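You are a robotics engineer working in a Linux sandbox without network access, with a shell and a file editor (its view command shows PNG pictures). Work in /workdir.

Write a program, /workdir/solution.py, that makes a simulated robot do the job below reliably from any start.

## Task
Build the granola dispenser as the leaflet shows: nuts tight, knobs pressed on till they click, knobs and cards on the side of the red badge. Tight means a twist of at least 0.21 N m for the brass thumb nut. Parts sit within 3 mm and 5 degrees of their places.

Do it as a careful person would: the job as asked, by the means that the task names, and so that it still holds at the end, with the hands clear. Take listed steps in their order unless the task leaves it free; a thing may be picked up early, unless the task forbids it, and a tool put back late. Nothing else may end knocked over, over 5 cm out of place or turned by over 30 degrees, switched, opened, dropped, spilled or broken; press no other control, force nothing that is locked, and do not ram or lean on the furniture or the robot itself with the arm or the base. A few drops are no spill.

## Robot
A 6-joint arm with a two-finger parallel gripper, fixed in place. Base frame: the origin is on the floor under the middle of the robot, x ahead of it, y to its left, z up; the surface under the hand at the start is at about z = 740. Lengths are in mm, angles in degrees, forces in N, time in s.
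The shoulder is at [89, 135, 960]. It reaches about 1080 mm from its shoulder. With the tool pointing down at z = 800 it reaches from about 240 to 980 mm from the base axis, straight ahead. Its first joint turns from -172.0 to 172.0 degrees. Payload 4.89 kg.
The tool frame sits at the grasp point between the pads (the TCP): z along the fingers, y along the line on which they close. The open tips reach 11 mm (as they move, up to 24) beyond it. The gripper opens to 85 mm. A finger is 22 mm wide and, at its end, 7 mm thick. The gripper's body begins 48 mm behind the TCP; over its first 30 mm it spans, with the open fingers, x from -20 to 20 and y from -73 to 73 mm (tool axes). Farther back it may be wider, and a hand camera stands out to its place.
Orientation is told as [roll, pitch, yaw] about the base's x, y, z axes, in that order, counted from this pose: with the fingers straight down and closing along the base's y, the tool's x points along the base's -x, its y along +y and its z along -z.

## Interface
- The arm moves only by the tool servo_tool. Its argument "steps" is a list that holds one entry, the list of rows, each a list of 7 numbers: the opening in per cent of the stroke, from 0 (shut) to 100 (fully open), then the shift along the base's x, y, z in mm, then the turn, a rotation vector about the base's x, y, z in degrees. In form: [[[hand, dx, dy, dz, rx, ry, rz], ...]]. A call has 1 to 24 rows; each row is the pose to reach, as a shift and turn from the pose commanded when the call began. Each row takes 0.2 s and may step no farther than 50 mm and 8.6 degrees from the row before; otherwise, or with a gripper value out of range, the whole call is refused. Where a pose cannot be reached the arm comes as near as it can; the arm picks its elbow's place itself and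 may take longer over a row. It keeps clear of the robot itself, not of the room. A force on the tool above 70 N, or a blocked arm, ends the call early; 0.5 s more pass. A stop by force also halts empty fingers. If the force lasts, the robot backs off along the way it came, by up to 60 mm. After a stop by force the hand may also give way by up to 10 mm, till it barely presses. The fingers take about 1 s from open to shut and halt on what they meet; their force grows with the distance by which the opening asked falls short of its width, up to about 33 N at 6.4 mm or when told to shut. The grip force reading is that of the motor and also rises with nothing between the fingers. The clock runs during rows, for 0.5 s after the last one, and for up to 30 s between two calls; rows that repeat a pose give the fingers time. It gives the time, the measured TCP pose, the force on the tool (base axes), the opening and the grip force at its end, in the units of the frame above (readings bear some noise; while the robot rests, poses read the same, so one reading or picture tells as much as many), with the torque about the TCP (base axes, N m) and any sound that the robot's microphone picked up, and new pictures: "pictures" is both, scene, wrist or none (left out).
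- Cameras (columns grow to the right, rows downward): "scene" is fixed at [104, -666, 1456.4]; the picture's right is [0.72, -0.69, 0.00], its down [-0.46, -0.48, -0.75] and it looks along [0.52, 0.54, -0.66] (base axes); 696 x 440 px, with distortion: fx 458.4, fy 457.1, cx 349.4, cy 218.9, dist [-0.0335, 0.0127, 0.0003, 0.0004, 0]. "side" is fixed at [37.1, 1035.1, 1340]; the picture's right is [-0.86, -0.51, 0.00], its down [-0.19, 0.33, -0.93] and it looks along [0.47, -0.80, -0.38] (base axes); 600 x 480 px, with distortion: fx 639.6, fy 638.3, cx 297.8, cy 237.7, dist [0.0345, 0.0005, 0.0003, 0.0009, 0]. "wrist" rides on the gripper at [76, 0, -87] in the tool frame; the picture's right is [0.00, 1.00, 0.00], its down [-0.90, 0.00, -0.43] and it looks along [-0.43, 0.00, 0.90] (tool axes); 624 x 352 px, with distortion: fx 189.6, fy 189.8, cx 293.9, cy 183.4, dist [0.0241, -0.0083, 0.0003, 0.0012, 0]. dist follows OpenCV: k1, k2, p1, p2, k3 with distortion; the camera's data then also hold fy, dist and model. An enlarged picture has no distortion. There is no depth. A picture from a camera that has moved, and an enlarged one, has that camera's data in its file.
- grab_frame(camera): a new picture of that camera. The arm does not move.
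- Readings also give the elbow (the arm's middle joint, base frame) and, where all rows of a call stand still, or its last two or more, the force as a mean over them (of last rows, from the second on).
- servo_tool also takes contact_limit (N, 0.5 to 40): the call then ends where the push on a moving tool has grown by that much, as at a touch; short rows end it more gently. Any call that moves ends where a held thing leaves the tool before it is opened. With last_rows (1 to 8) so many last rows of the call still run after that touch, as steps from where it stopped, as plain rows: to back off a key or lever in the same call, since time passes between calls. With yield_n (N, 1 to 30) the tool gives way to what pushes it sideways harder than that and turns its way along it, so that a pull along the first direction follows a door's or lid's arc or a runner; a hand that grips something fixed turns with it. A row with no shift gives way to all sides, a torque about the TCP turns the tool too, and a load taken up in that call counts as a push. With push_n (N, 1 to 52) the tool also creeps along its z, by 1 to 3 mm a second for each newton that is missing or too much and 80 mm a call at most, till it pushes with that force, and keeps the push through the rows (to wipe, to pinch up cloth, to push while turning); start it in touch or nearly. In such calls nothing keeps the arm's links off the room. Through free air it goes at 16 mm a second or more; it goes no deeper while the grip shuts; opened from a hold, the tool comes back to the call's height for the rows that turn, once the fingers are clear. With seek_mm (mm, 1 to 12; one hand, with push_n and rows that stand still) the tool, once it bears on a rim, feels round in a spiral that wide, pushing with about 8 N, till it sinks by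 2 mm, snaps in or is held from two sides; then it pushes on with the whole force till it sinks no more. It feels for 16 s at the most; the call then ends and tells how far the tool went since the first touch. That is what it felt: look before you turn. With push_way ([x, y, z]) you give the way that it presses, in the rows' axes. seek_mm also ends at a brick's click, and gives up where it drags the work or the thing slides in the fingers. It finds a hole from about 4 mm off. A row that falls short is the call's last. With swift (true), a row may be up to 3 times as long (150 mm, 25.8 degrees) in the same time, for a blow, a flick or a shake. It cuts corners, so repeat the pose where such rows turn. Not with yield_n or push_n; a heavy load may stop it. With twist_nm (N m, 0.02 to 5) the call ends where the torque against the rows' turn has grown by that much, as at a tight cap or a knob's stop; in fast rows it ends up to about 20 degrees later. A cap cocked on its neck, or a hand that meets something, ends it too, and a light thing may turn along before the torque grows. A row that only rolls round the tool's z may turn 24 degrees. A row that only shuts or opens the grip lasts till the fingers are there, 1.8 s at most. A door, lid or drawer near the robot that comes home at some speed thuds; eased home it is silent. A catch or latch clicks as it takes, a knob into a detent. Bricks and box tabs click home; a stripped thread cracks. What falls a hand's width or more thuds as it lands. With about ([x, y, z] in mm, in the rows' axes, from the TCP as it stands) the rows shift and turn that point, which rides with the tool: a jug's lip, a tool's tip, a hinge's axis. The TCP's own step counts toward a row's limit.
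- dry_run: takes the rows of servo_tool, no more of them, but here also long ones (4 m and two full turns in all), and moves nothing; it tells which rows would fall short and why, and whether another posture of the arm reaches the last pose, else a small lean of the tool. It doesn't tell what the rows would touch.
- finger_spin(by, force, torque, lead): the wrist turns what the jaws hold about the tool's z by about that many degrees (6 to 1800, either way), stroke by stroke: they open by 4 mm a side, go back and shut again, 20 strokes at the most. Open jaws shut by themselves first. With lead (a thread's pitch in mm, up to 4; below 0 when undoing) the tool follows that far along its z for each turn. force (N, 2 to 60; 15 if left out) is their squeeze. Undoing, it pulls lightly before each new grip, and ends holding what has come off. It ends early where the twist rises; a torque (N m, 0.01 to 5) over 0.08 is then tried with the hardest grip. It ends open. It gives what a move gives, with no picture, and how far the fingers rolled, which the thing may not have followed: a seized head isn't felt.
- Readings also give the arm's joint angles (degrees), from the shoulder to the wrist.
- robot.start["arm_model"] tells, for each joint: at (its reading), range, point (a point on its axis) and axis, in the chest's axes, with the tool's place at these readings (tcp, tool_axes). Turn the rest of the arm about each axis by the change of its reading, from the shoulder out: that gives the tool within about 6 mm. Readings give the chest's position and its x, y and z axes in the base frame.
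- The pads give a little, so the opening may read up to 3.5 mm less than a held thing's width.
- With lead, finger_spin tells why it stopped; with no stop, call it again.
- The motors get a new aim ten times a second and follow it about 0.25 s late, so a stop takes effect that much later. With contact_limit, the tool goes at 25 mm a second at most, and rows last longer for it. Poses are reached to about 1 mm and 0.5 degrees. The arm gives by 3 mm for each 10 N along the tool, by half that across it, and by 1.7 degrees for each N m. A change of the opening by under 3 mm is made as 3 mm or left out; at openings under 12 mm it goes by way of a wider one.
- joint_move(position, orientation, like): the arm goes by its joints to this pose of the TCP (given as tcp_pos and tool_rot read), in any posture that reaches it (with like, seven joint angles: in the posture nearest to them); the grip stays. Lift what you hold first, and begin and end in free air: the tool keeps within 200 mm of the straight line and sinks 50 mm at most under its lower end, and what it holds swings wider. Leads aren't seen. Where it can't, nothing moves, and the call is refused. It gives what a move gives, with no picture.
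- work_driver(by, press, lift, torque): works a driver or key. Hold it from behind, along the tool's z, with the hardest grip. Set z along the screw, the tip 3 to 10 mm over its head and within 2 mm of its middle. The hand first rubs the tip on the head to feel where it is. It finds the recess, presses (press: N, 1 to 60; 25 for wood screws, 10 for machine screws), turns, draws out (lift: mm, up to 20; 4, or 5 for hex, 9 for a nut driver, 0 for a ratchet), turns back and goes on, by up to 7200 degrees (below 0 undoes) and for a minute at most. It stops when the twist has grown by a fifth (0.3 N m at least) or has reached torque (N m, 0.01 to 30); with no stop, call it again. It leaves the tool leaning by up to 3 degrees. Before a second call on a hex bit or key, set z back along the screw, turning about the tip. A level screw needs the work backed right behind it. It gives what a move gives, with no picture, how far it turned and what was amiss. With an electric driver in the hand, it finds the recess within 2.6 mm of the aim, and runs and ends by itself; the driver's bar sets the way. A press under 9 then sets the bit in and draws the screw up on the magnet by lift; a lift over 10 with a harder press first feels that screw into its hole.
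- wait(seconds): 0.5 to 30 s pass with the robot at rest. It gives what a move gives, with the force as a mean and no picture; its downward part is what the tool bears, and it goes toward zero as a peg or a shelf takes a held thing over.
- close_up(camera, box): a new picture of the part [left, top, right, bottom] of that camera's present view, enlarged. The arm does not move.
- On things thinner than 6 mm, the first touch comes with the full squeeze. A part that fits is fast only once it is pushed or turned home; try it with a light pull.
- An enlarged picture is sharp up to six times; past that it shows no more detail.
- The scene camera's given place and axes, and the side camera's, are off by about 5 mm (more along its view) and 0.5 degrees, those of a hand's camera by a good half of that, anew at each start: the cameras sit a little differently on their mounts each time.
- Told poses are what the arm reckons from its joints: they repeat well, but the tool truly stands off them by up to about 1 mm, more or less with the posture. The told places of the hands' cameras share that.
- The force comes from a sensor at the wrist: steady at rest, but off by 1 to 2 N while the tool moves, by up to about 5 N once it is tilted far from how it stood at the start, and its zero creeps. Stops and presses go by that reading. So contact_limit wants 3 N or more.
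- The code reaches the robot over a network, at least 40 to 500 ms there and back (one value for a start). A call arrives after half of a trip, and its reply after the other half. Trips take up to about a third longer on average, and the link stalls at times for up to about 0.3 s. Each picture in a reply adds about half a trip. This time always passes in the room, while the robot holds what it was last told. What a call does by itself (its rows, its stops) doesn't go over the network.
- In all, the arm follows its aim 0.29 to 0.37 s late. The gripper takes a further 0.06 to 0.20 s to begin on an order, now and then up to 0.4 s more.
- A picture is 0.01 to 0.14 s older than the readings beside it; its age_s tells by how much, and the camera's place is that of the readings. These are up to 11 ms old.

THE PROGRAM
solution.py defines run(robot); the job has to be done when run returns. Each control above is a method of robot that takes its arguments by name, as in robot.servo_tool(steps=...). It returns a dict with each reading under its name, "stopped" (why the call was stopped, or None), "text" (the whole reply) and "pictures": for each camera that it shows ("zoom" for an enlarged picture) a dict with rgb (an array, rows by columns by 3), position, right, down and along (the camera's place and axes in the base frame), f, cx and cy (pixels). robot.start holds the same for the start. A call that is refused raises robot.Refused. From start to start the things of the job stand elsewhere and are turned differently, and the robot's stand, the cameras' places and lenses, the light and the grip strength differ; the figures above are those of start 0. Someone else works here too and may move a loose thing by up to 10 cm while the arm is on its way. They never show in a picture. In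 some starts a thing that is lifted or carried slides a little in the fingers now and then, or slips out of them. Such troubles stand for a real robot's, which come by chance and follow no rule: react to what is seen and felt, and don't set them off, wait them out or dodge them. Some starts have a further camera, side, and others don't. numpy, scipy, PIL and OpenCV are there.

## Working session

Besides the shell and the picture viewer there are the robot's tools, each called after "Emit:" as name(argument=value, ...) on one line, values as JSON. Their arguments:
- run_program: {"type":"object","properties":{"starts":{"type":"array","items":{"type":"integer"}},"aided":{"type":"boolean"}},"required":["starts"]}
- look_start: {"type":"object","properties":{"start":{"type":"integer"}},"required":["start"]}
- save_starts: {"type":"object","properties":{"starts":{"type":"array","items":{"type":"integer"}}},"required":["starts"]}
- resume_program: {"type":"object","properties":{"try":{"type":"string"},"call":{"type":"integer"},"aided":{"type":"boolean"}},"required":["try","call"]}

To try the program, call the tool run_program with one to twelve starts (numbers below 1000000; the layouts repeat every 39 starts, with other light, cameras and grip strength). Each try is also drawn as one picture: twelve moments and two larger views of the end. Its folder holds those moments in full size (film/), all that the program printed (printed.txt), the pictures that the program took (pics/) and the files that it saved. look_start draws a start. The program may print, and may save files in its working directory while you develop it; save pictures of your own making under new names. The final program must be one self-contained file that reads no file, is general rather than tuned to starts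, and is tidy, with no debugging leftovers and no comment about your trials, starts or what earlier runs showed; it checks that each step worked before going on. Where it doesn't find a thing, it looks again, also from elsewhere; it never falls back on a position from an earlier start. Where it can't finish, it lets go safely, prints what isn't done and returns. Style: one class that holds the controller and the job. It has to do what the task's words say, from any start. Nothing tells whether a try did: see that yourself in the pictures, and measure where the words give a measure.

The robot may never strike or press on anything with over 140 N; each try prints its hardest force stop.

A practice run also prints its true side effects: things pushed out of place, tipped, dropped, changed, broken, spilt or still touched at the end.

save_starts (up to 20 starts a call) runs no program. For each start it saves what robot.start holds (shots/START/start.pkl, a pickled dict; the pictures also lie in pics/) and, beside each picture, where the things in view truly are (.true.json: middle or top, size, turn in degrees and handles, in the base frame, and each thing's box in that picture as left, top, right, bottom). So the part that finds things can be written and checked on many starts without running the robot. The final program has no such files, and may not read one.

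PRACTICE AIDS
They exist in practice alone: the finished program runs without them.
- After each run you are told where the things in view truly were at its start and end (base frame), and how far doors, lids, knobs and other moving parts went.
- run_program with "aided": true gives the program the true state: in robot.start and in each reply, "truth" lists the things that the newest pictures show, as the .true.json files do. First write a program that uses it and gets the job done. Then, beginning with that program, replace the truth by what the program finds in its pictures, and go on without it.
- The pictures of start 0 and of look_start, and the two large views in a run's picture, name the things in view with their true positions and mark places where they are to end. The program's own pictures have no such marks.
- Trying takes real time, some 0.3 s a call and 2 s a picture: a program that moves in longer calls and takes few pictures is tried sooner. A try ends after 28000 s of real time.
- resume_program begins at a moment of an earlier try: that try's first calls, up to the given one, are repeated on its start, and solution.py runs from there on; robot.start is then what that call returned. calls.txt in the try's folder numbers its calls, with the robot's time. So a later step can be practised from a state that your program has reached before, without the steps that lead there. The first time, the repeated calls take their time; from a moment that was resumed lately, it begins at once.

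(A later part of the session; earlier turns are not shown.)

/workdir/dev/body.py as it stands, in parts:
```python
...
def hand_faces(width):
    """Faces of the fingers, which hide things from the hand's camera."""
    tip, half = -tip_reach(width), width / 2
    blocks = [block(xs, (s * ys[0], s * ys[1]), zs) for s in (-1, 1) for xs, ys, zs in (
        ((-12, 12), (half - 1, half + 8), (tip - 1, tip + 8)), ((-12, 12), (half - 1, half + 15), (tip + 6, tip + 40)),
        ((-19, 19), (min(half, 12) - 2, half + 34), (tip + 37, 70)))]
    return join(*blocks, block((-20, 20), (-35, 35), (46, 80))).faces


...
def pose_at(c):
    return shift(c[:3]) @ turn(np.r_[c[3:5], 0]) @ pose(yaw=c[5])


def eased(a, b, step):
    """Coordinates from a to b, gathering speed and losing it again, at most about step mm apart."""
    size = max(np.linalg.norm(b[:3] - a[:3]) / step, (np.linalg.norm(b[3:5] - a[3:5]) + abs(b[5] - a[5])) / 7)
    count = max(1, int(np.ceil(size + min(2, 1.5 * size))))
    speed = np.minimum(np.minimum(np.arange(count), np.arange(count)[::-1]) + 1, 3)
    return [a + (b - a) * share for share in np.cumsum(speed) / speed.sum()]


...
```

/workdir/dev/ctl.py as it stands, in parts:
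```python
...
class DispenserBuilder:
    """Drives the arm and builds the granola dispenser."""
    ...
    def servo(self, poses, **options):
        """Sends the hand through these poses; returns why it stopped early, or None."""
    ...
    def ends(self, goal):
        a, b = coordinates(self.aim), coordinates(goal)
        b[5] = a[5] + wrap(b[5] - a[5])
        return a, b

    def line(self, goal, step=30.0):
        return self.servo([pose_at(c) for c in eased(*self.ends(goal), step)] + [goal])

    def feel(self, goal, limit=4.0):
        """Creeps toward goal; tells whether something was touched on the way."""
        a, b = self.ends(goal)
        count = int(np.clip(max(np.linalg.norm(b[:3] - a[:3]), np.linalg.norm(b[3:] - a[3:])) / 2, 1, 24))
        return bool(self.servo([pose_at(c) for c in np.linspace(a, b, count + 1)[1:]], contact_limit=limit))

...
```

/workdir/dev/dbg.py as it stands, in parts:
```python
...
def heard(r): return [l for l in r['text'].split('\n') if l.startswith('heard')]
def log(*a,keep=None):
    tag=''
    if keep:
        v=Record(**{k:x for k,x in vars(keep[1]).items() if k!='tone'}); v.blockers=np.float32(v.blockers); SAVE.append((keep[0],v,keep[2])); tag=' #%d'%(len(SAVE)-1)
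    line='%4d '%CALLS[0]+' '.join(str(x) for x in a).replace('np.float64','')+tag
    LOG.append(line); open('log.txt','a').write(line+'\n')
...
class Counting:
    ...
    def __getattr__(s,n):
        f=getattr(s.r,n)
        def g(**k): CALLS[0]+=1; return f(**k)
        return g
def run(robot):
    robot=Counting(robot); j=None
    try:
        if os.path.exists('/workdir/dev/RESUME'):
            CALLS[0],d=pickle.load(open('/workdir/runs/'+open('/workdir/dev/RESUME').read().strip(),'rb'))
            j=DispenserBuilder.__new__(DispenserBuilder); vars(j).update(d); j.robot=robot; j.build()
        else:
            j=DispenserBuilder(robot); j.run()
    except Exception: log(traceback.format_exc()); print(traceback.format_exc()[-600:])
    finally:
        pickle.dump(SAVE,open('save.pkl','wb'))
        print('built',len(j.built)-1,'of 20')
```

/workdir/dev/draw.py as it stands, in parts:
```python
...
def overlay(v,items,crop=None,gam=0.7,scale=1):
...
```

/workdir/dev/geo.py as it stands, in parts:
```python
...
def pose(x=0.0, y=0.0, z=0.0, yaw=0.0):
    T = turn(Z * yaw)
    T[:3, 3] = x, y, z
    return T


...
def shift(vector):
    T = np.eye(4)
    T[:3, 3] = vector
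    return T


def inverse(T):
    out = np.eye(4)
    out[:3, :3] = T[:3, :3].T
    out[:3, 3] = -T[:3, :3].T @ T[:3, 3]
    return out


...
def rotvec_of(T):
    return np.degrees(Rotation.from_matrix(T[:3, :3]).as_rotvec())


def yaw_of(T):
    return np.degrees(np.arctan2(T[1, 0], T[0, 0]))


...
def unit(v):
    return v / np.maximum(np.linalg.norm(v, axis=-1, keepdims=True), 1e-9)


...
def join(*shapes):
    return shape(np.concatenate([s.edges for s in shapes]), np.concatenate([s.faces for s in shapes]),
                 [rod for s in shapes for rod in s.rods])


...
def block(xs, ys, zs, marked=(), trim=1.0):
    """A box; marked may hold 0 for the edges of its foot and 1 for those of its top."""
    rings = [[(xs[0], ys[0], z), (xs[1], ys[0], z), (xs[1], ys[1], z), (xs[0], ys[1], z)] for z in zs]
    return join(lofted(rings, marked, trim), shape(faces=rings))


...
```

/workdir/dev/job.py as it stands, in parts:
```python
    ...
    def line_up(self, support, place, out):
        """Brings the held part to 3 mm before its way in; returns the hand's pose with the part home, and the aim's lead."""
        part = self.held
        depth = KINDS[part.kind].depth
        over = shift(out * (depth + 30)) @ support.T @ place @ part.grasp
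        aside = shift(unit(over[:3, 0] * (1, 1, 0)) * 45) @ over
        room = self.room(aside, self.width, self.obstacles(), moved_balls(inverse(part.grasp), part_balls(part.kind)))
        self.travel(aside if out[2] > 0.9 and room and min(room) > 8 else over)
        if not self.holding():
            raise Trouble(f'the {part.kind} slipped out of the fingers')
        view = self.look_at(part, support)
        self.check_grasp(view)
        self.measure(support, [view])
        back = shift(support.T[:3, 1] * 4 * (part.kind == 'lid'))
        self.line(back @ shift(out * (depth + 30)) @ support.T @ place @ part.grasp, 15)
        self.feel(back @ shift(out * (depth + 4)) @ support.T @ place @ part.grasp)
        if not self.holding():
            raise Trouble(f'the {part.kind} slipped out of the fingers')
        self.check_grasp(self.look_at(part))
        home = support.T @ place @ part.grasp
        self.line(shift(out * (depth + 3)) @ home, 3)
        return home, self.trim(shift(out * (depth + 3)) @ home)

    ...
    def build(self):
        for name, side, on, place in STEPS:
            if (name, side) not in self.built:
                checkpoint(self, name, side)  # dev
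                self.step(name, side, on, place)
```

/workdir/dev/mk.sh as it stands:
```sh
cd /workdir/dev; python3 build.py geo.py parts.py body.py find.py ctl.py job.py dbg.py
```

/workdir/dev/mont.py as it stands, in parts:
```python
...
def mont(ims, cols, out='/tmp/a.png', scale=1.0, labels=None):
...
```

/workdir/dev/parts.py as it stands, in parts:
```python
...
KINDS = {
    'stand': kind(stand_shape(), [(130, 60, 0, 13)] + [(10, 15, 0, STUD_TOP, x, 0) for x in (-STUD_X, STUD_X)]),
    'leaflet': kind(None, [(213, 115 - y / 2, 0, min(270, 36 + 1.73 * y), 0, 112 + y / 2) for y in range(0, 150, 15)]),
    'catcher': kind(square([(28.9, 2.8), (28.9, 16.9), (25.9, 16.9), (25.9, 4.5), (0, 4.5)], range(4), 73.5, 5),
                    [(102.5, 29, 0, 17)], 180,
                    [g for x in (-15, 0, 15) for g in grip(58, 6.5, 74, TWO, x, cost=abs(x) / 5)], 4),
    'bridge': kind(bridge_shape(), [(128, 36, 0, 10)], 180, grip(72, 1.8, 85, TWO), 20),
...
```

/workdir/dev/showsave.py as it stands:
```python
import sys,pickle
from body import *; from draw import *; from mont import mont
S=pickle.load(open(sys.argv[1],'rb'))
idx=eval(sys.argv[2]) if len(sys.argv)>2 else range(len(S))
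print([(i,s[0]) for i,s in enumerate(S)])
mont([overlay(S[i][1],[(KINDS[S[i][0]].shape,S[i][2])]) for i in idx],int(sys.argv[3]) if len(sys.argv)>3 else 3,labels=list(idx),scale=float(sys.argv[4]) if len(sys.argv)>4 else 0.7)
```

View /tmp/a.png

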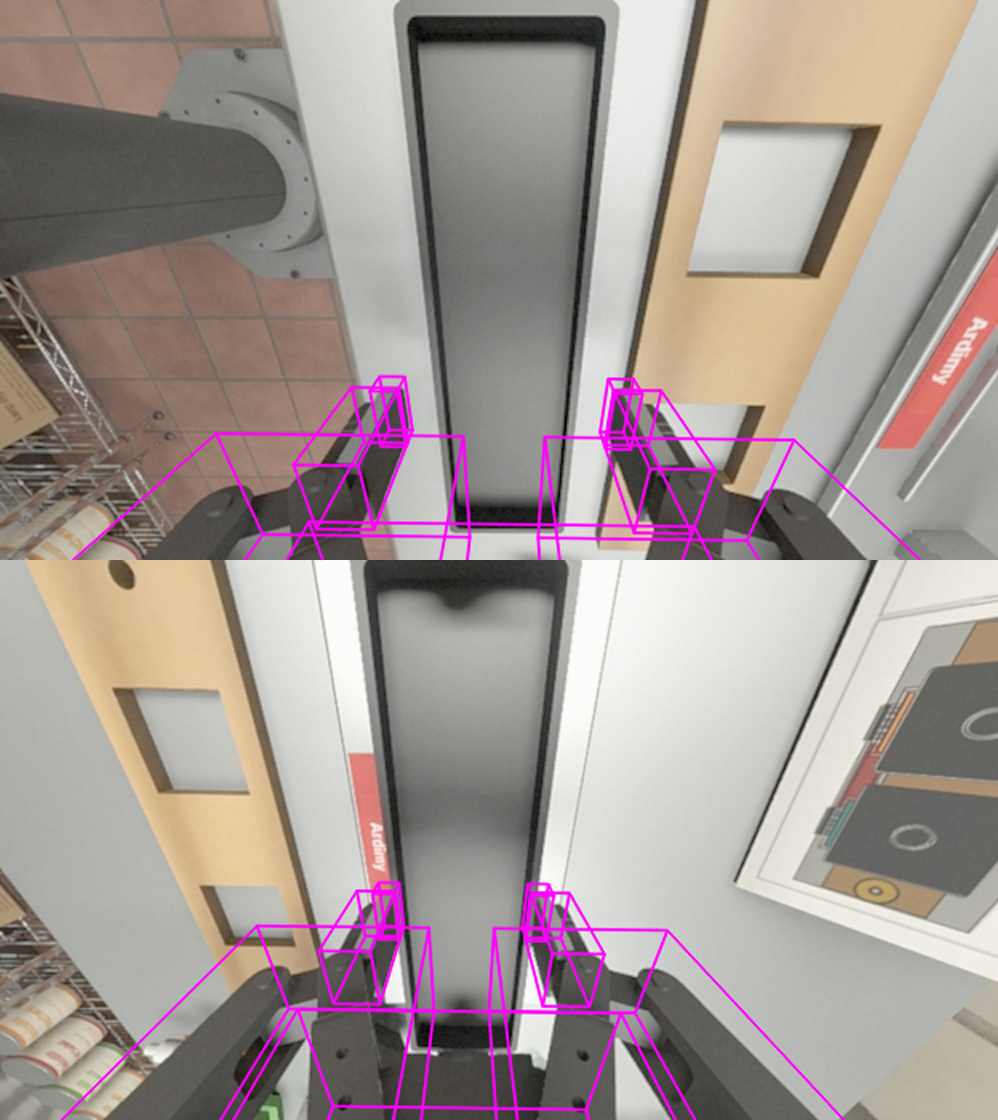

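```bash
cd /workdir/dev; python3 - <<'E'
import re
def sub(f,a,b):
    s=open(f).read(); assert s.count(a)==1,(f,a,s.count(a)); open(f,'w').write(s.replace(a,b))
sub('body.py',"""        ((-12, 12), (half - 1, half + 8), (tip - 1, tip + 8)), ((-12, 12), (half - 1, half + 15), (tip + 6, tip + 40)),
        ((-19, 19), (min(half, 12) - 2, half + 34), (tip + 37, 70)))]
    return join(*blocks, block((-20, 20), (-35, 35), (46, 80))).faces""",
"""        ((-12, 12), (half - 1, half + 8), (tip - 1, tip + 8)), ((-12, 12), (half - 1, half + 15), (tip + 6, 60)),
        ((-12, 12), (half + 10, half + 38), (tip + 42, 80)), ((-20, 20), (max(half - 13, 0), half + 12), (42, 80)))]
    return join(*blocks, block((-20, 20), (-73, 73), (53, 80))).faces""")
sub('parts.py',"(25.9, 4.5), (0, 4.5)], range(4), 73.5, 5)","(25.9, 4.5), (0, 4.5)], range(3), 73.5, 5)")
sub('parts.py',"cost=abs(x) / 5)], 4),","cost=abs(x) / 5)], 107),")
sub('job.py',"""        aside = shift(unit(over[:3, 0] * (1, 1, 0)) * 45) @ over
""","""        aside = shift(-70 * support.T[:3, 1] if part.kind in ('catcher', 'bridge') else unit(over[:3, 0] * (1, 1, 0)) * 45) @ over
""")
E
cat > sub.py <<'E'
def sub(f,a,b):
    f='/workdir/dev/'+f; s=open(f).read(); assert s.count(a)==1,(f,a,s.count(a)); open(f,'w').write(s.replace(a,b))
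E
sh mk.sh; echo 013_start0/ck_catcher0.pkl > RESUME
```

```text
(no output)
```

Emit:
resume_program(try="013_start0", call=58)

```text
start 0: the program ran to its end; ended at 206 s after 53 calls; force stops 0; side effects: gd bridge is still touched; picture: runs/014_start0/film.png
truly, at the start (base frame, mm): crumb catcher middle [520.0, -50.0, 748.0], turned -90.0 degrees; wooden bridge middle [608.0, -49.0, 745.0], turned -91.0 degrees; dispenser chute middle [696.0, 134.0, 758.0], turned -77.0 degrees; wheel housing middle [660.0, 225.0, 770.0], turned -88.0 degrees; hopper seal middle [686.0, 373.0, 747.0], turned 106.0 degrees; clear hopper middle [804.0, 166.0, 792.0], turned -88.0 degrees; hopper lid middle [818.0, 301.0, 754.0], turned -91.0 degrees; paddle wheel middle [546.0, 141.0, 759.0], turned -79.0 degrees; orange granola card middle [601.0, -365.0, 771.0], turned -87.0 degrees; dispenser chute middle [666.0, -236.0, 758.0], turned -126.0 degrees; wheel housing middle [936.0, -423.0, 770.0], turned -177.0 degrees; hopper seal middle [532.0, -344.0, 747.0], turned 78.0 degrees; clear hopper middle [798.0, -277.0, 792.0], turned -58.0 degrees; hopper lid middle [745.0, -430.0, 754.0], turned -98.0 degrees; paddle wheel middle [537.0, -230.0, 759.0], turned -98.0 degrees; teal muesli card middle [645.0, -363.0, 771.0], turned -87.0 degrees
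truly, at the end (base frame, mm): crumb catcher middle [744.0, -49.0, 759.0], turned -90.0 degrees; wooden bridge middle [744.0, -49.0, 862.0], turned -90.0 degrees; dispenser chute middle [696.0, 134.0, 758.0], turned -77.0 degrees; wheel housing middle [660.0, 225.0, 770.0], turned -88.0 degrees; hopper seal middle [686.0, 373.0, 747.0], turned 106.0 degrees; clear hopper middle [804.0, 166.0, 792.0], turned -88.0 degrees; hopper lid middle [818.0, 301.0, 754.0], turned -91.0 degrees; paddle wheel middle [546.0, 141.0, 759.0], turned -79.0 degrees; orange granola card middle [601.0, -365.0, 771.0], turned -87.0 degrees; dispenser chute middle [666.0, -236.0, 758.0], turned -126.0 degrees; wheel housing middle [936.0, -423.0, 770.0], turned -177.0 degrees; hopper seal middle [532.0, -344.0, 747.0], turned 78.0 degrees; clear hopper middle [798.0, -277.0, 792.0], turned -58.0 degrees; hopper lid middle [745.0, -430.0, 754.0], turned -98.0 degrees; paddle wheel middle [537.0, -230.0, 759.0], turned -98.0 degrees; teal muesli card middle [645.0, -363.0, 771.0], turned -87.0 degrees
                                                                     ~~~~~~~^^
  File "solution.py", line 1379, in build
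    self.step(name, side, on, place)
    ~~~~~~~~~^^^^^^^^^^^^^^^^^^^^^^^
  File "solution.py", line 1362, in step
    {'nut': self.screw_on, 'knob': self.press_on}.get(name, self.seat)(support, inverse(support.T) @ plan.goal)
    ~~~~~~~~~~~~~~~~~~~~~~~~~~~~~~~~~~~~~~~~~~~~~~~~~~~~~~~~~~~~~~~~~~^^^^^^^^^^^^^^^^^^^^^^^^^^^^^^^^^^^^^^^^^
  File "solution.py", line 1295, in seat
    raise Trouble(f'the {part.kind} does not go in')
<run_path>.Trouble: the bridge does not go in

built 1 of 20
```

```bash
cd /workdir/dev; grep -v '^ *File\|^    ' ../runs/014_start0/log.txt | cut -c1-170 | sed 's/stopped: stopped in row/st/; s/the force on the tool changed.*commanded pos//' | head -40; python3 showsave.py ../runs/014_start0/save.pkl "range(9,15)" 2 0.8
```

```text
  58 checkpoint catcher 0
  58 STEP catcher 0 lean 0 cost 5.8 at [519.38 -50.45 739.7 ] r[ 0.    0.   90.08] t 111.2
  61    measure catcher moved [ 0.76 -0.82  0.  ] r[0.   0.   0.18] 0.89 #0
  64    measure catcher moved [ 0.22 -0.2   0.  ] r[ 0.  0. -0.] 0.91 #1
  69    grip 58.0 31.9 [-0.5 -0.4  2.3]
  70    measure catcher moved [0.   0.25 0.  ] r[0.   0.   0.05] 0.9 #2
  70    grasp off plan [-0.86 -0.62 -0.11] r[-0.24 -0.27 -0.1 ]
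  70    in hand [0. 0. 0.] r[0.   0.16 0.  ] 0.9 #3
  74    in hand [-0.    0.   -0.06] r[0.   0.07 0.  ] 0.82 #4
  74    measure stand moved [-1.04 -1.56  0.  ] r[ 0.    0.   -0.22] 0.77 #5
  77    in hand [ 0.   -0.    0.09] r[ 0.   -0.13 -0.  ] 0.86 #6
  82    st 24: the force on the tool changed by as much as was asked; the commanded po [ 0.1 -0.1  1. ] []
  82    short [ 0.83 -0.69 -0.03] [ 0.1 -0.1  1. ]
  86    measure catcher moved [-0.21  0.77  0.  ] r[ 0.    0.   -0.16] 0.72 #7
  86 checkpoint bridge 0
  86 STEP bridge 0 lean 0 cost 2.9 at [608.3  -48.69 739.7 ] r[ 0.    0.   89.46] t 165.7
  89    measure bridge moved [-0.07 -0.21  0.  ] r[ 0.    0.   -0.02] 0.79 #8
  92    measure bridge moved [ 0.11 -0.54  0.  ] r[ 0.    0.   -0.03] 0.81 #9
  97    grip 72.0 32.1 [-0.4 -0.5  1.1]
  98    measure bridge moved [-0.04 -0.23  0.  ] r[0.   0.   0.07] 0.8 #10
  98    grasp off plan [-0.67 -0.64 -0.28] r[ 0.01 -0.48  0.34]
  98    in hand [-0.02  0.    0.09] r[0.   0.02 0.  ] 0.8 #11
 102    in hand [0.25 0.   0.06] r[ 0.  -0.1 -0. ] 0.76 #12
 102    measure stand moved [0.17 1.99 0.  ] r[0.   0.   0.22] 0.5 #13
 105    in hand [-0.11 -0.02 -0.07] r[-0.   -0.01 -0.  ] 0.78 #14
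 110    st 4:  [ 1.8 -2.2 -1.9] []
 110    short [ 0.85 -0.74 18.26] [ 1.8 -2.2 -1.9]
 111 Traceback (most recent call last):
<run_path>.Trouble: the bridge does not go in

[(0, 'catcher'), (1, 'catcher'), (2, 'catcher'), (3, 'catcher'), (4, 'catcher'), (5, 'stand'), (6, 'catcher'), (7, 'catcher'), (8, 'bridge'), (9, 'bridge'), (10, 'bridge'), (11, 'bridge'), (12, 'bridge'), (13, 'stand'), (14, 'bridge')]
```

View /tmp/a.png

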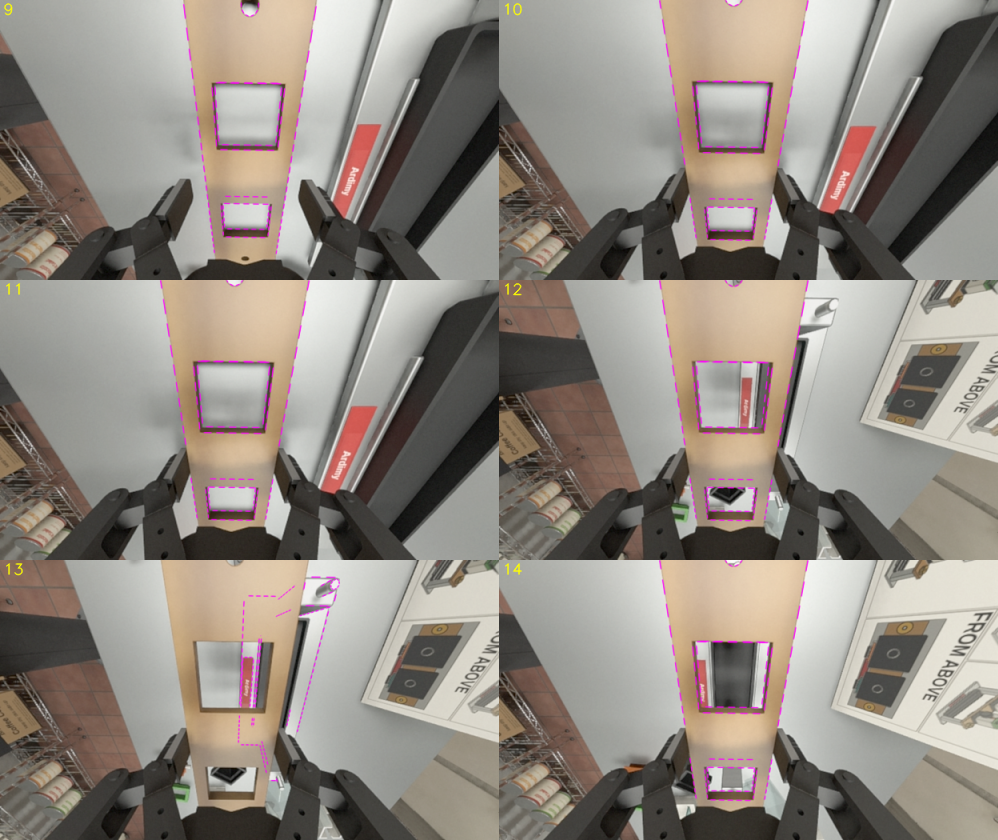

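```bash
cd /workdir/runs/014_start0; sed -n '64,70p;104,112p' calls.txt | cut -c1-260; ls pics | head -5; python3 - <<'E'
import json,glob
f=sorted(glob.glob('pics/*.json'))[-1]; print(f,open(f).read()[:600])
E
```

```text
64 126.2 s close_up
65 127.5 s servo_tool
66 128.7 s servo_tool
67 129.8 s servo_tool
68 132.4 s servo_tool
69 134.7 s servo_tool
70 134.8 s close_up
104 198.7 s servo_tool
105 198.9 s close_up
106 200.2 s servo_tool
107 201.4 s servo_tool
108 202.6 s servo_tool
109 203.7 s servo_tool
110 205.3 s servo_tool
111 205.4 s close_up
074_zoom.json
074_zoom.png
078_zoom.json
078_zoom.png
082_zoom.json
pics/137_zoom.json {"position": [743.2, 28.3, 960.3], "right": [0.9999, 0.0105, 0.0017], "down": [0.0088, -0.9017, 0.4323], "along": [0.0062, -0.4322, -0.9018], "f": 180.8, "cx": 290.5, "cy": 183.9, "age_s": 0.035}
```

```bash
cd /workdir/dev; python3 - <<'E'
from sub import sub
sub('dbg.py',"        def g(**k): CALLS[0]+=1; return f(**k)\n","""        def g(**k):
            CALLS[0]+=1; r=f(**k)
            if 'tcp_pos' in r: open('trace.txt','a').write('%d %s %s %s -> %s %s F%s M%s w%.1f %s %s\\n'%(CALLS[0],n,{a:b for a,b in k.items() if a not in('steps','pictures')},('%dx'%len(k['steps'][0])+str(np.array(k['steps'][0][-1]))) if 'steps' in k else '',r['tcp_pos'],r['tool_rot'],r['ft_force'],r['moment'],r['width'],(r['stopped'] or '')[:200],heard(r)))
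            return r
""")
sub('dbg.py',"j.robot=robot; j.build()","j.robot=robot\n            if os.path.exists('/workdir/dev/EXP.py'): exec(open('/workdir/dev/EXP.py').read(),globals(),dict(j=j))\n            else: j.build()")
sub('dbg.py',"print(traceback.format_exc()[-600:])","print(traceback.format_exc().strip().split('\\n')[-1][:200])")
E
cat > EXP.py <<'E'
def err(j,tag): log(tag,j.hand[:3,3]-j.aim[:3,3],rotvec_of(j.hand@inverse(j.aim)),j.force)
j.line(pose(700,-49,960,yaw_of(j.aim))); err(j,'line')
j.servo([j.aim]*3); err(j,'still')
for k in range(2):
    j.line(shift(-Z*20)@j.aim); err(j,'line down')
    j.line(shift(Z*20)@j.aim); err(j,'line up')
    j.feel(shift(-Z*20)@j.aim); err(j,'feel down')
    j.feel(shift(-Z*20)@j.aim); err(j,'feel down')
    j.servo([j.aim]*2); err(j,'still')
    j.feel(shift(Z*40)@j.aim); err(j,'feel up')
    j.line(shift(X*10+Y*10)@j.aim); err(j,'line xy')
    g=j.aim.copy()
    for i in range(3):
        miss=g[:3,3]-j.hand[:3,3]; j.servo([shift(0.8*miss)@j.aim]*2); log('  trim',j.hand[:3,3]-g[:3,3],j.aim[:3,3]-g[:3,3])
    j.feel(shift(-Z*3)@j.aim); err(j,'feel down 3')
    j.feel(shift(-Z*3)@j.aim); err(j,'feel down 3')
    j.feel(shift(-Z*10)@j.aim); err(j,'feel down 10')
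    j.line(shift(Z*16)@j.aim); err(j,'line up')
    j.line(pose(560,-350,900,30)); err(j,'line far')
E
sh mk.sh; echo 014_start0/ck_bridge0.pkl > RESUME
```

```text
(no output)
```

Emit:
resume_program(try="014_start0", call=86)

```text
start 0: the program ran to its end; ended at 225 s after 32 calls; force stops 0; side effects: none; picture: runs/015_start0/film.png
truly, at the start (base frame, mm): crumb catcher middle [520.0, -50.0, 748.0], turned -90.0 degrees; wooden bridge middle [608.0, -49.0, 745.0], turned -91.0 degrees; dispenser chute middle [696.0, 134.0, 758.0], turned -77.0 degrees; wheel housing middle [660.0, 225.0, 770.0], turned -88.0 degrees; hopper seal middle [686.0, 373.0, 747.0], turned 106.0 degrees; clear hopper middle [804.0, 166.0, 792.0], turned -88.0 degrees; hopper lid middle [818.0, 301.0, 754.0], turned -91.0 degrees; paddle wheel middle [546.0, 141.0, 759.0], turned -79.0 degrees; orange granola card middle [601.0, -365.0, 771.0], turned -87.0 degrees; dispenser chute middle [666.0, -236.0, 758.0], turned -126.0 degrees; wheel housing middle [936.0, -423.0, 770.0], turned -177.0 degrees; hopper seal middle [532.0, -344.0, 747.0], turned 78.0 degrees; clear hopper middle [798.0, -277.0, 792.0], turned -58.0 degrees; hopper lid middle [745.0, -430.0, 754.0], turned -98.0 degrees; paddle wheel middle [537.0, -230.0, 759.0], turned -98.0 degrees; teal muesli card middle [645.0, -363.0, 771.0], turned -87.0 degrees
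truly, at the end (base frame, mm): crumb catcher middle [744.0, -49.0, 759.0], turned -90.0 degrees; wooden bridge middle [608.0, -49.0, 745.0], turned -91.0 degrees; dispenser chute middle [696.0, 134.0, 758.0], turned -77.0 degrees; wheel housing middle [660.0, 225.0, 770.0], turned -88.0 degrees; hopper seal middle [686.0, 373.0, 747.0], turned 106.0 degrees; clear hopper middle [804.0, 166.0, 792.0], turned -88.0 degrees; hopper lid middle [818.0, 301.0, 754.0], turned -91.0 degrees; paddle wheel middle [546.0, 141.0, 759.0], turned -79.0 degrees; orange granola card middle [601.0, -365.0, 771.0], turned -87.0 degrees; dispenser chute middle [666.0, -236.0, 758.0], turned -126.0 degrees; wheel housing middle [936.0, -423.0, 770.0], turned -177.0 degrees; hopper seal middle [532.0, -344.0, 747.0], turned 78.0 degrees; clear hopper middle [798.0, -277.0, 792.0], turned -58.0 degrees; hopper lid middle [745.0, -430.0, 754.0], turned -98.0 degrees; paddle wheel middle [537.0, -230.0, 759.0], turned -98.0 degrees; teal muesli card middle [645.0, -363.0, 771.0], turned -87.0 degrees
built 1 of 20
```

```bash
cd /workdir/runs/015_start0; cut -c1-150 log.txt; sed -n '1,6p' trace.txt | cut -c1-230
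```

```text
  87 line [-0.3  0.3  0.5] [ 0.   0.2 -0. ] [ 0.2 -0.5 -0.1]
  88 still [-0.4  0.3  0.3] [ 0.   0.2 -0. ] [ 0.2 -0.5 -0.1]
  89 line down [-0.5  0.2 -0.1] [0.  0.3 0. ] [ 0.  -0.2  0.1]
  90 line up [-0.3  0.2  0.4] [ 0.   0.2 -0. ] [ 0.1 -0.1 -0.3]
  91 feel down [-0.2  0.2  0.4] [0.  0.3 0. ] [-0.5  0.1  0.6]
  92 feel down [-0.3  0.6  0.4] [ 0.   0.2 -0. ] [ 0.1 -0.1  0.2]
  93 still [-0.3  0.6  0.4] [ 0.   0.2 -0. ] [-0.1 -0.5  0.4]
  94 feel up [-0.7  0.6  0.3] [ 0.   0.2 -0. ] [ 0.  -0.1 -0.4]
  95 line xy [-0.9  0.8  0.2] [0.  0.3 0. ] [-0.5 -0.3  0.1]
  96   trim [-0.2  0.   0. ] [ 0.72 -0.64 -0.16]
  97   trim [ 0.2 -0.6  0.2] [ 0.88 -0.64 -0.16]
  98   trim [0.3 0.7 0.3] [ 0.72 -0.16 -0.32]
  99 feel down 3 [-0.42  0.76  0.62] [ 0.   0.2 -0. ] [ 0.1 -0.2  0.4]
 100 feel down 3 [-0.32  0.66  0.52] [ 0.   0.2 -0. ] [-0.2  0.   0.4]
 101 feel down 10 [-0.32  0.86  0.22] [0.  0.3 0. ] [-0.3 -0.5  0.4]
 102 line up [-0.32  0.86  0.22] [ 0.   0.2 -0. ] [ 0.2 -0.4  0. ]
 103 line far [0.  0.4 0.7] [ 0.2  -0.35  0.2 ] [0.  0.5 0. ]
 104 line down [0.  0.7 0.4] [ 0.2  -0.35  0.2 ] [ 0.5 -0.4  0.2]
 105 line up [-0.3  0.7 -0.3] [ 0.2  -0.35  0.2 ] [ 0.3 -0.3 -0.2]
 106 feel down [0.  0.1 0.6] [ 0.2  -0.35  0.2 ] [-0.1 -0.3  0.6]
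 107 feel down [-0.4  0.4 -0.3] [ 0.2  -0.35  0.2 ] [ 0.2 -0.4  0.1]
 108 still [-0.5  0.4 -0.4] [ 0.2  -0.35  0.2 ] [-0.2 -0.4  0.1]
 109 feel up [-0.6  0.6 -0.2] [ 0.2  -0.35  0.2 ] [ 0.2 -0.1 -0.3]
 110 line xy [-0.7  0.6 -0.1] [ 0.2  -0.35  0.2 ] [-0.7 -0.7 -0.2]
 111   trim [-0.2 -0.2 -0.1] [ 0.56 -0.48  0.08]
 112   trim [-0.2 -0.2 -0.1] [ 0.72 -0.32  0.16]
 113   trim [0.5 0.6 0. ] [ 0.88 -0.16  0.24]
 114 feel down 3 [-0.58  0.66  0.06] [ 0.2  -0.35  0.2 ] [ 0.  -0.5  0.5]
 115 feel down 3 [-0.38  0.76  0.06] [ 0.2  -0.35  0.2 ] [-0.1 -0.4  0.7]
 116 feel down 10 [-0.68  0.86  0.06] [ 0.2  -0.35  0.2 ] [-0.3 -0.1  0.4]
 117 line up [-0.48  1.06  0.46] [ 0.2  -0.35  0.2 ] [-0.4  0.  -0.1]
 118 line far [-0.6  0.8 -0.1] [ 0.2  -0.35  0.2 ] [ 0.4 -0.2  0.4]
87 servo_tool {} 8x[ 82.35 -44.    14.5  113.5   -0.    -0.2    0.  ] -> [699.7, -48.7, 960.5] [-0.2, 0.0, -90.2] F[0.2, -0.5, -0.1] M[0.03, 0.01, -0.02] w70.0  []
88 servo_tool {} 3x[82.35  0.    0.    0.    0.    0.    0.  ] -> [699.6, -48.7, 960.3] [-0.2, 0.0, -90.2] F[0.2, -0.5, -0.1] M[0.04, 0.01, -0.01] w70.0  []
89 servo_tool {} 3x[ 82.35   0.     0.   -20.     0.     0.     0.  ] -> [699.5, -48.8, 939.9] [-0.3, 0.0, -90.2] F[0.0, -0.2, 0.1] M[0.04, 0.0, -0.01] w70.0  []
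90 servo_tool {} 3x[82.35  0.    0.   20.    0.    0.    0.  ] -> [699.7, -48.8, 960.4] [-0.2, 0.0, -90.2] F[0.1, -0.1, -0.3] M[0.01, 0.02, 0.0] w70.0  []
91 servo_tool {'contact_limit': 4.0} 10x[ 82.35   0.     0.   -20.     0.     0.     0.  ] -> [699.8, -48.8, 940.4] [-0.3, 0.0, -90.2] F[-0.5, 0.1, 0.6] M[-0.05, -0.06, 0.01] w70.0  []
92 servo_tool {'contact_limit': 4.0} 10x[ 82.35   0.     0.   -20.     0.     0.     0.  ] -> [699.7, -48.4, 920.4] [-0.2, 0.0, -90.2] F[0.1, -0.1, 0.2] M[0.01, 0.03, -0.01] w70.0  []
```

```bash
cd /workdir/runs; grep -h -o "stopped in row[^']*" */printed.txt | cut -c1-260 | sed 's/row [0-9]*/row N/' | sort | uniq -c | sort -rn | head -5; sed -n '10,14p' 015_start0/trace.txt | cut -c1-200
```

```text
     29 stopped in row N: the force on the tool changed by as much as was asked; the commanded pose now lies on the row
96 servo_tool {} 2x[82.35  0.72 -0.64 -0.16  0.    0.    0.  ] -> [709.8, -39.0, 960.0] [-0.2, 0.0, -90.2] F[-0.4, -0.3, 0.0] M[0.03, -0.06, -0.01] w70.0  []
97 servo_tool {} 2x[82.35  0.16  0.    0.    0.    0.    0.  ] -> [710.2, -39.6, 960.2] [-0.2, 0.0, -90.2] F[-0.7, -0.2, -0.1] M[0.01, -0.11, -0.01] w70.0  []
98 servo_tool {} 2x[82.35 -0.16  0.48 -0.16  0.    0.    0.  ] -> [710.3, -38.3, 960.3] [-0.2, 0.0, -90.2] F[-0.3, -0.2, 0.0] M[-0.01, -0.04, 0.0] w70.0  []
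99 servo_tool {'contact_limit': 4.0} 1x[82.35  0.    0.   -3.    0.    0.    0.  ] -> [710.3, -38.4, 957.3] [-0.2, 0.0, -90.2] F[0.1, -0.2, 0.4] M[0.01, 0.02, -0.01] w70.0  []
100 servo_tool {'contact_limit': 4.0} 1x[82.35  0.    0.   -3.    0.    0.    0.  ] -> [710.4, -38.5, 954.2] [-0.2, 0.0, -90.2] F[-0.2, 0.0, 0.4] M[-0.01, -0.01, 0.0] w70.0  []
```

```bash
cd /workdir/dev; python3 - <<'E'
from sub import sub
sub('dbg.py',"            j=DispenserBuilder(robot); j.run()","            j=DispenserBuilder(robot)\n            if os.path.exists('/workdir/dev/EXP.py'): exec(open('/workdir/dev/EXP.py').read(),globals(),dict(j=j))\n            else: j.run()")
E
cat > EXP.py <<'E'
rng=np.random.default_rng(0)
def err(j): return np.r_[j.hand[:3,3]-j.aim[:3,3],rotvec_of(j.hand@inverse(j.aim))]
for name in ('big','big+still','wiggle','small','down'):
    E=[]
    for k in range(8):
        g=pose(*(np.array([720,-49,1080])+rng.uniform(-40,40,3)),rng.uniform(-10,10))
        if name=='big': j.line(g)
        if name=='big+still': j.line(g); j.servo([g]*6)
        if name=='wiggle': j.servo([pose_at(c) for c in eased(*j.ends(g),30)]+[shift(np.array([1,1,1])*a)@g for a in (2,-1.6,1.2,-0.8,0.5,-0.25,0)])
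        if name=='small': j.servo([shift(rng.uniform(-1,1,3))@j.aim]*2)
        if name=='down': j.line(shift(Z*25)@g); j.feel(g)
        E.append(err(j))
    E=np.array(E); log(name,'mean',E.mean(0),'sd',E.std(0),'max',abs(E).max(0))
j.line(pose(520,-150,1080,0)); j.line(pose(520,-175,775,90)); log(err(j))
j.feel(pose(520,-175,745,90)); log(j.reply['text'])
h=j.hand.copy(); j.servo([j.aim]*3); log(j.hand[:3,3]-h[:3,3],j.force)
j.line(shift(Z*100)@j.aim); log(err(j))
E
sh mk.sh; rm RESUME
```

```text
(no output)
```

Emit:
run_program(starts=[0])

```text
start 0: the program ran to its end; ended at 135 s after 61 calls; force stops 0; side effects: none; picture: runs/016_start0/film.png
truly, at the start (base frame, mm): crumb catcher middle [520.0, -50.0, 748.0], turned -90.0 degrees; wooden bridge middle [608.0, -49.0, 745.0], turned -91.0 degrees; dispenser chute middle [696.0, 134.0, 758.0], turned -77.0 degrees; wheel housing middle [660.0, 225.0, 770.0], turned -88.0 degrees; hopper seal middle [686.0, 373.0, 747.0], turned 106.0 degrees; clear hopper middle [804.0, 166.0, 792.0], turned -88.0 degrees; hopper lid middle [818.0, 301.0, 754.0], turned -91.0 degrees; paddle wheel middle [546.0, 141.0, 759.0], turned -79.0 degrees; orange granola card middle [601.0, -365.0, 771.0], turned -87.0 degrees; dispenser chute middle [666.0, -236.0, 758.0], turned -126.0 degrees; wheel housing middle [936.0, -423.0, 770.0], turned -177.0 degrees; hopper seal middle [532.0, -344.0, 747.0], turned 78.0 degrees; clear hopper middle [798.0, -277.0, 792.0], turned -58.0 degrees; hopper lid middle [745.0, -430.0, 754.0], turned -98.0 degrees; paddle wheel middle [537.0, -230.0, 759.0], turned -98.0 degrees; teal muesli card middle [645.0, -363.0, 771.0], turned -87.0 degrees
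truly, at the end (base frame, mm): crumb catcher middle [520.0, -50.0, 748.0], turned -90.0 degrees; wooden bridge middle [608.0, -49.0, 745.0], turned -91.0 degrees; dispenser chute middle [696.0, 134.0, 758.0], turned -77.0 degrees; wheel housing middle [660.0, 225.0, 770.0], turned -88.0 degrees; hopper seal middle [686.0, 373.0, 747.0], turned 106.0 degrees; clear hopper middle [804.0, 166.0, 792.0], turned -88.0 degrees; hopper lid middle [818.0, 301.0, 754.0], turned -91.0 degrees; paddle wheel middle [546.0, 141.0, 759.0], turned -79.0 degrees; orange granola card middle [601.0, -365.0, 771.0], turned -87.0 degrees; dispenser chute middle [666.0, -236.0, 758.0], turned -126.0 degrees; wheel housing middle [936.0, -423.0, 770.0], turned -177.0 degrees; hopper seal middle [532.0, -344.0, 747.0], turned 78.0 degrees; clear hopper middle [798.0, -277.0, 792.0], turned -58.0 degrees; hopper lid middle [745.0, -430.0, 754.0], turned -98.0 degrees; paddle wheel middle [537.0, -230.0, 759.0], turned -98.0 degrees; teal muesli card middle [645.0, -363.0, 771.0], turned -87.0 degrees
built -1 of 20
```

```bash
cd /workdir/runs; cut -c1-420 016_start0/log.txt; grep -n "24x\|contact_limit" 016_start0/trace.txt | tail -1 | cut -c1-200
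```

```text
   8 big mean [ 0.29 -0.27  0.08 -0.04  0.07 -0.05] sd [0.13 0.29 0.22 0.14 0.12 0.12] max [0.51 0.69 0.42 0.31 0.21 0.25]
  24 big+still mean [ 0.31 -0.18  0.22  0.11  0.02  0.03] sd [0.14 0.16 0.21 0.06 0.04 0.1 ] max [0.48 0.51 0.63 0.21 0.1  0.19]
  32 wiggle mean [ 0.05 -0.34 -0.04  0.   -0.03  0.04] sd [0.18 0.2  0.33 0.07 0.07 0.14] max [0.33 0.56 0.63 0.1  0.1  0.26]
  40 small mean [ 0.22  0.18  0.2   0.02 -0.1   0.26] sd [0.23 0.27 0.21 0.   0.   0.  ] max [0.59 0.66 0.49 0.02 0.1  0.26]
  56 down mean [ 0.32 -0.25  0.2   0.02 -0.06  0.07] sd [0.32 0.31 0.19 0.14 0.04 0.16] max [0.74 0.67 0.61 0.3  0.1  0.3 ]
  58 [ 0.5 -0.2 -0.2  0.1  0.   0.2]
  59    stopped: stopped in row 13: the force on the tool changed by as much as was asked; the commanded po [-0.5 -0.3  1. ] []
  59 t: 131.6
tcp_pos: [520.7, -175.1, 755.1]
tool_rot: [-0.1, -0.1, 90.2]
ft_force: [-0.5, -0.3, 1.0]
moment: [0.02, -0.04, 0.0]
width: 85.2
finger_force: 0.0
joint angles: [-36.7, 26.1, 0.0, 125.4, 151.5, 89.8, -126.8]
elbow: [213.8, -106.3, 1342.1]
joints allow a turn about the tool's z of: [300.0, -40.0]
chest position: [-0.1, -0.1, 959.9]
chest axes: [[1.0, 0.0, 0.0], [0.0, 1.0, 0.0], [0.0, 0.0, 1.0]]
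stopped in row 13: the force on the tool changed by as much as was asked; the commanded pose now lies on the row's line, as far along as the tool got
  60 [0. 0. 0.] [-0.6 -0.3  0.3]
  61 [-0.2  0.2 -0.1 -0.   0.1  0. ]
59:59 servo_tool {'contact_limit': 4.0} 15x[100.   0.   0. -30.   0.   0.   0.] -> [520.7, -175.1, 755.1] [-0.1, -0.1, 90.2] F[-0.5, -0.3, 1.0] M[0.02, -0.04, 0.0] w85.2 stopped in row 13: the force o
```

```bash
cd /workdir/dev; cat > t3.py <<'E'
import pickle
from body import *; from draw import *; from mont import mont
np.set_printoptions(precision=2,suppress=True)
S=pickle.load(open('../runs/014_start0/save.pkl','rb')); S0=pickle.load(open('../runs/013_start0/save.pkl','rb'))
T0=S0[0][2]; print(T0[:3,3],yaw_of(T0),S[5][2][:3,3],yaw_of(S[5][2]))
mont([overlay(S[5][1],[(KINDS['stand'].shape,T0)],scale=2,gam=1.6)[:520,400:1000],overlay(S0[0][1],[(KINDS['stand'].shape,T0)],scale=1.5,gam=1.6)],2)
E
python3 t3.py; grep -n "stand\|calib\|views" ../runs/013_start0/log.txt | cut -c1-200 | head
```

```text
[745.34 -49.69 739.7 ] -89.69893284648616 [743.77 -48.66 739.7 ] -89.9154950338344
1:  38 found [('seal', (532.0), (-342.0), 78), ('seal', (685.0), (375.0), 16), ('lid', (817.0), (303.0), -1), ('stand', (745.0), (-48.0), -90), ('bridge', (608.0), (-47.0), 89), ('lid', (744.0), (-426
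2:  54 calibration [608.3  -48.69 739.7 ] r[ 0.14  0.26 89.46] [ 1.1  -1.42 -1.35] r[-0.26 -0.22 -0.48] 0.77 7
3:  54   views [0.87 0.77 0.76 0.8  0.85 0.86 0.81]
4:  58    measure stand moved [-0.3  0.4  0. ] r[ 0.    0.   -0.11] 0.7 #0
14:  74    measure stand moved [0.06 0.69 0.  ] r[0.   0.   0.04] 0.74 #6
```

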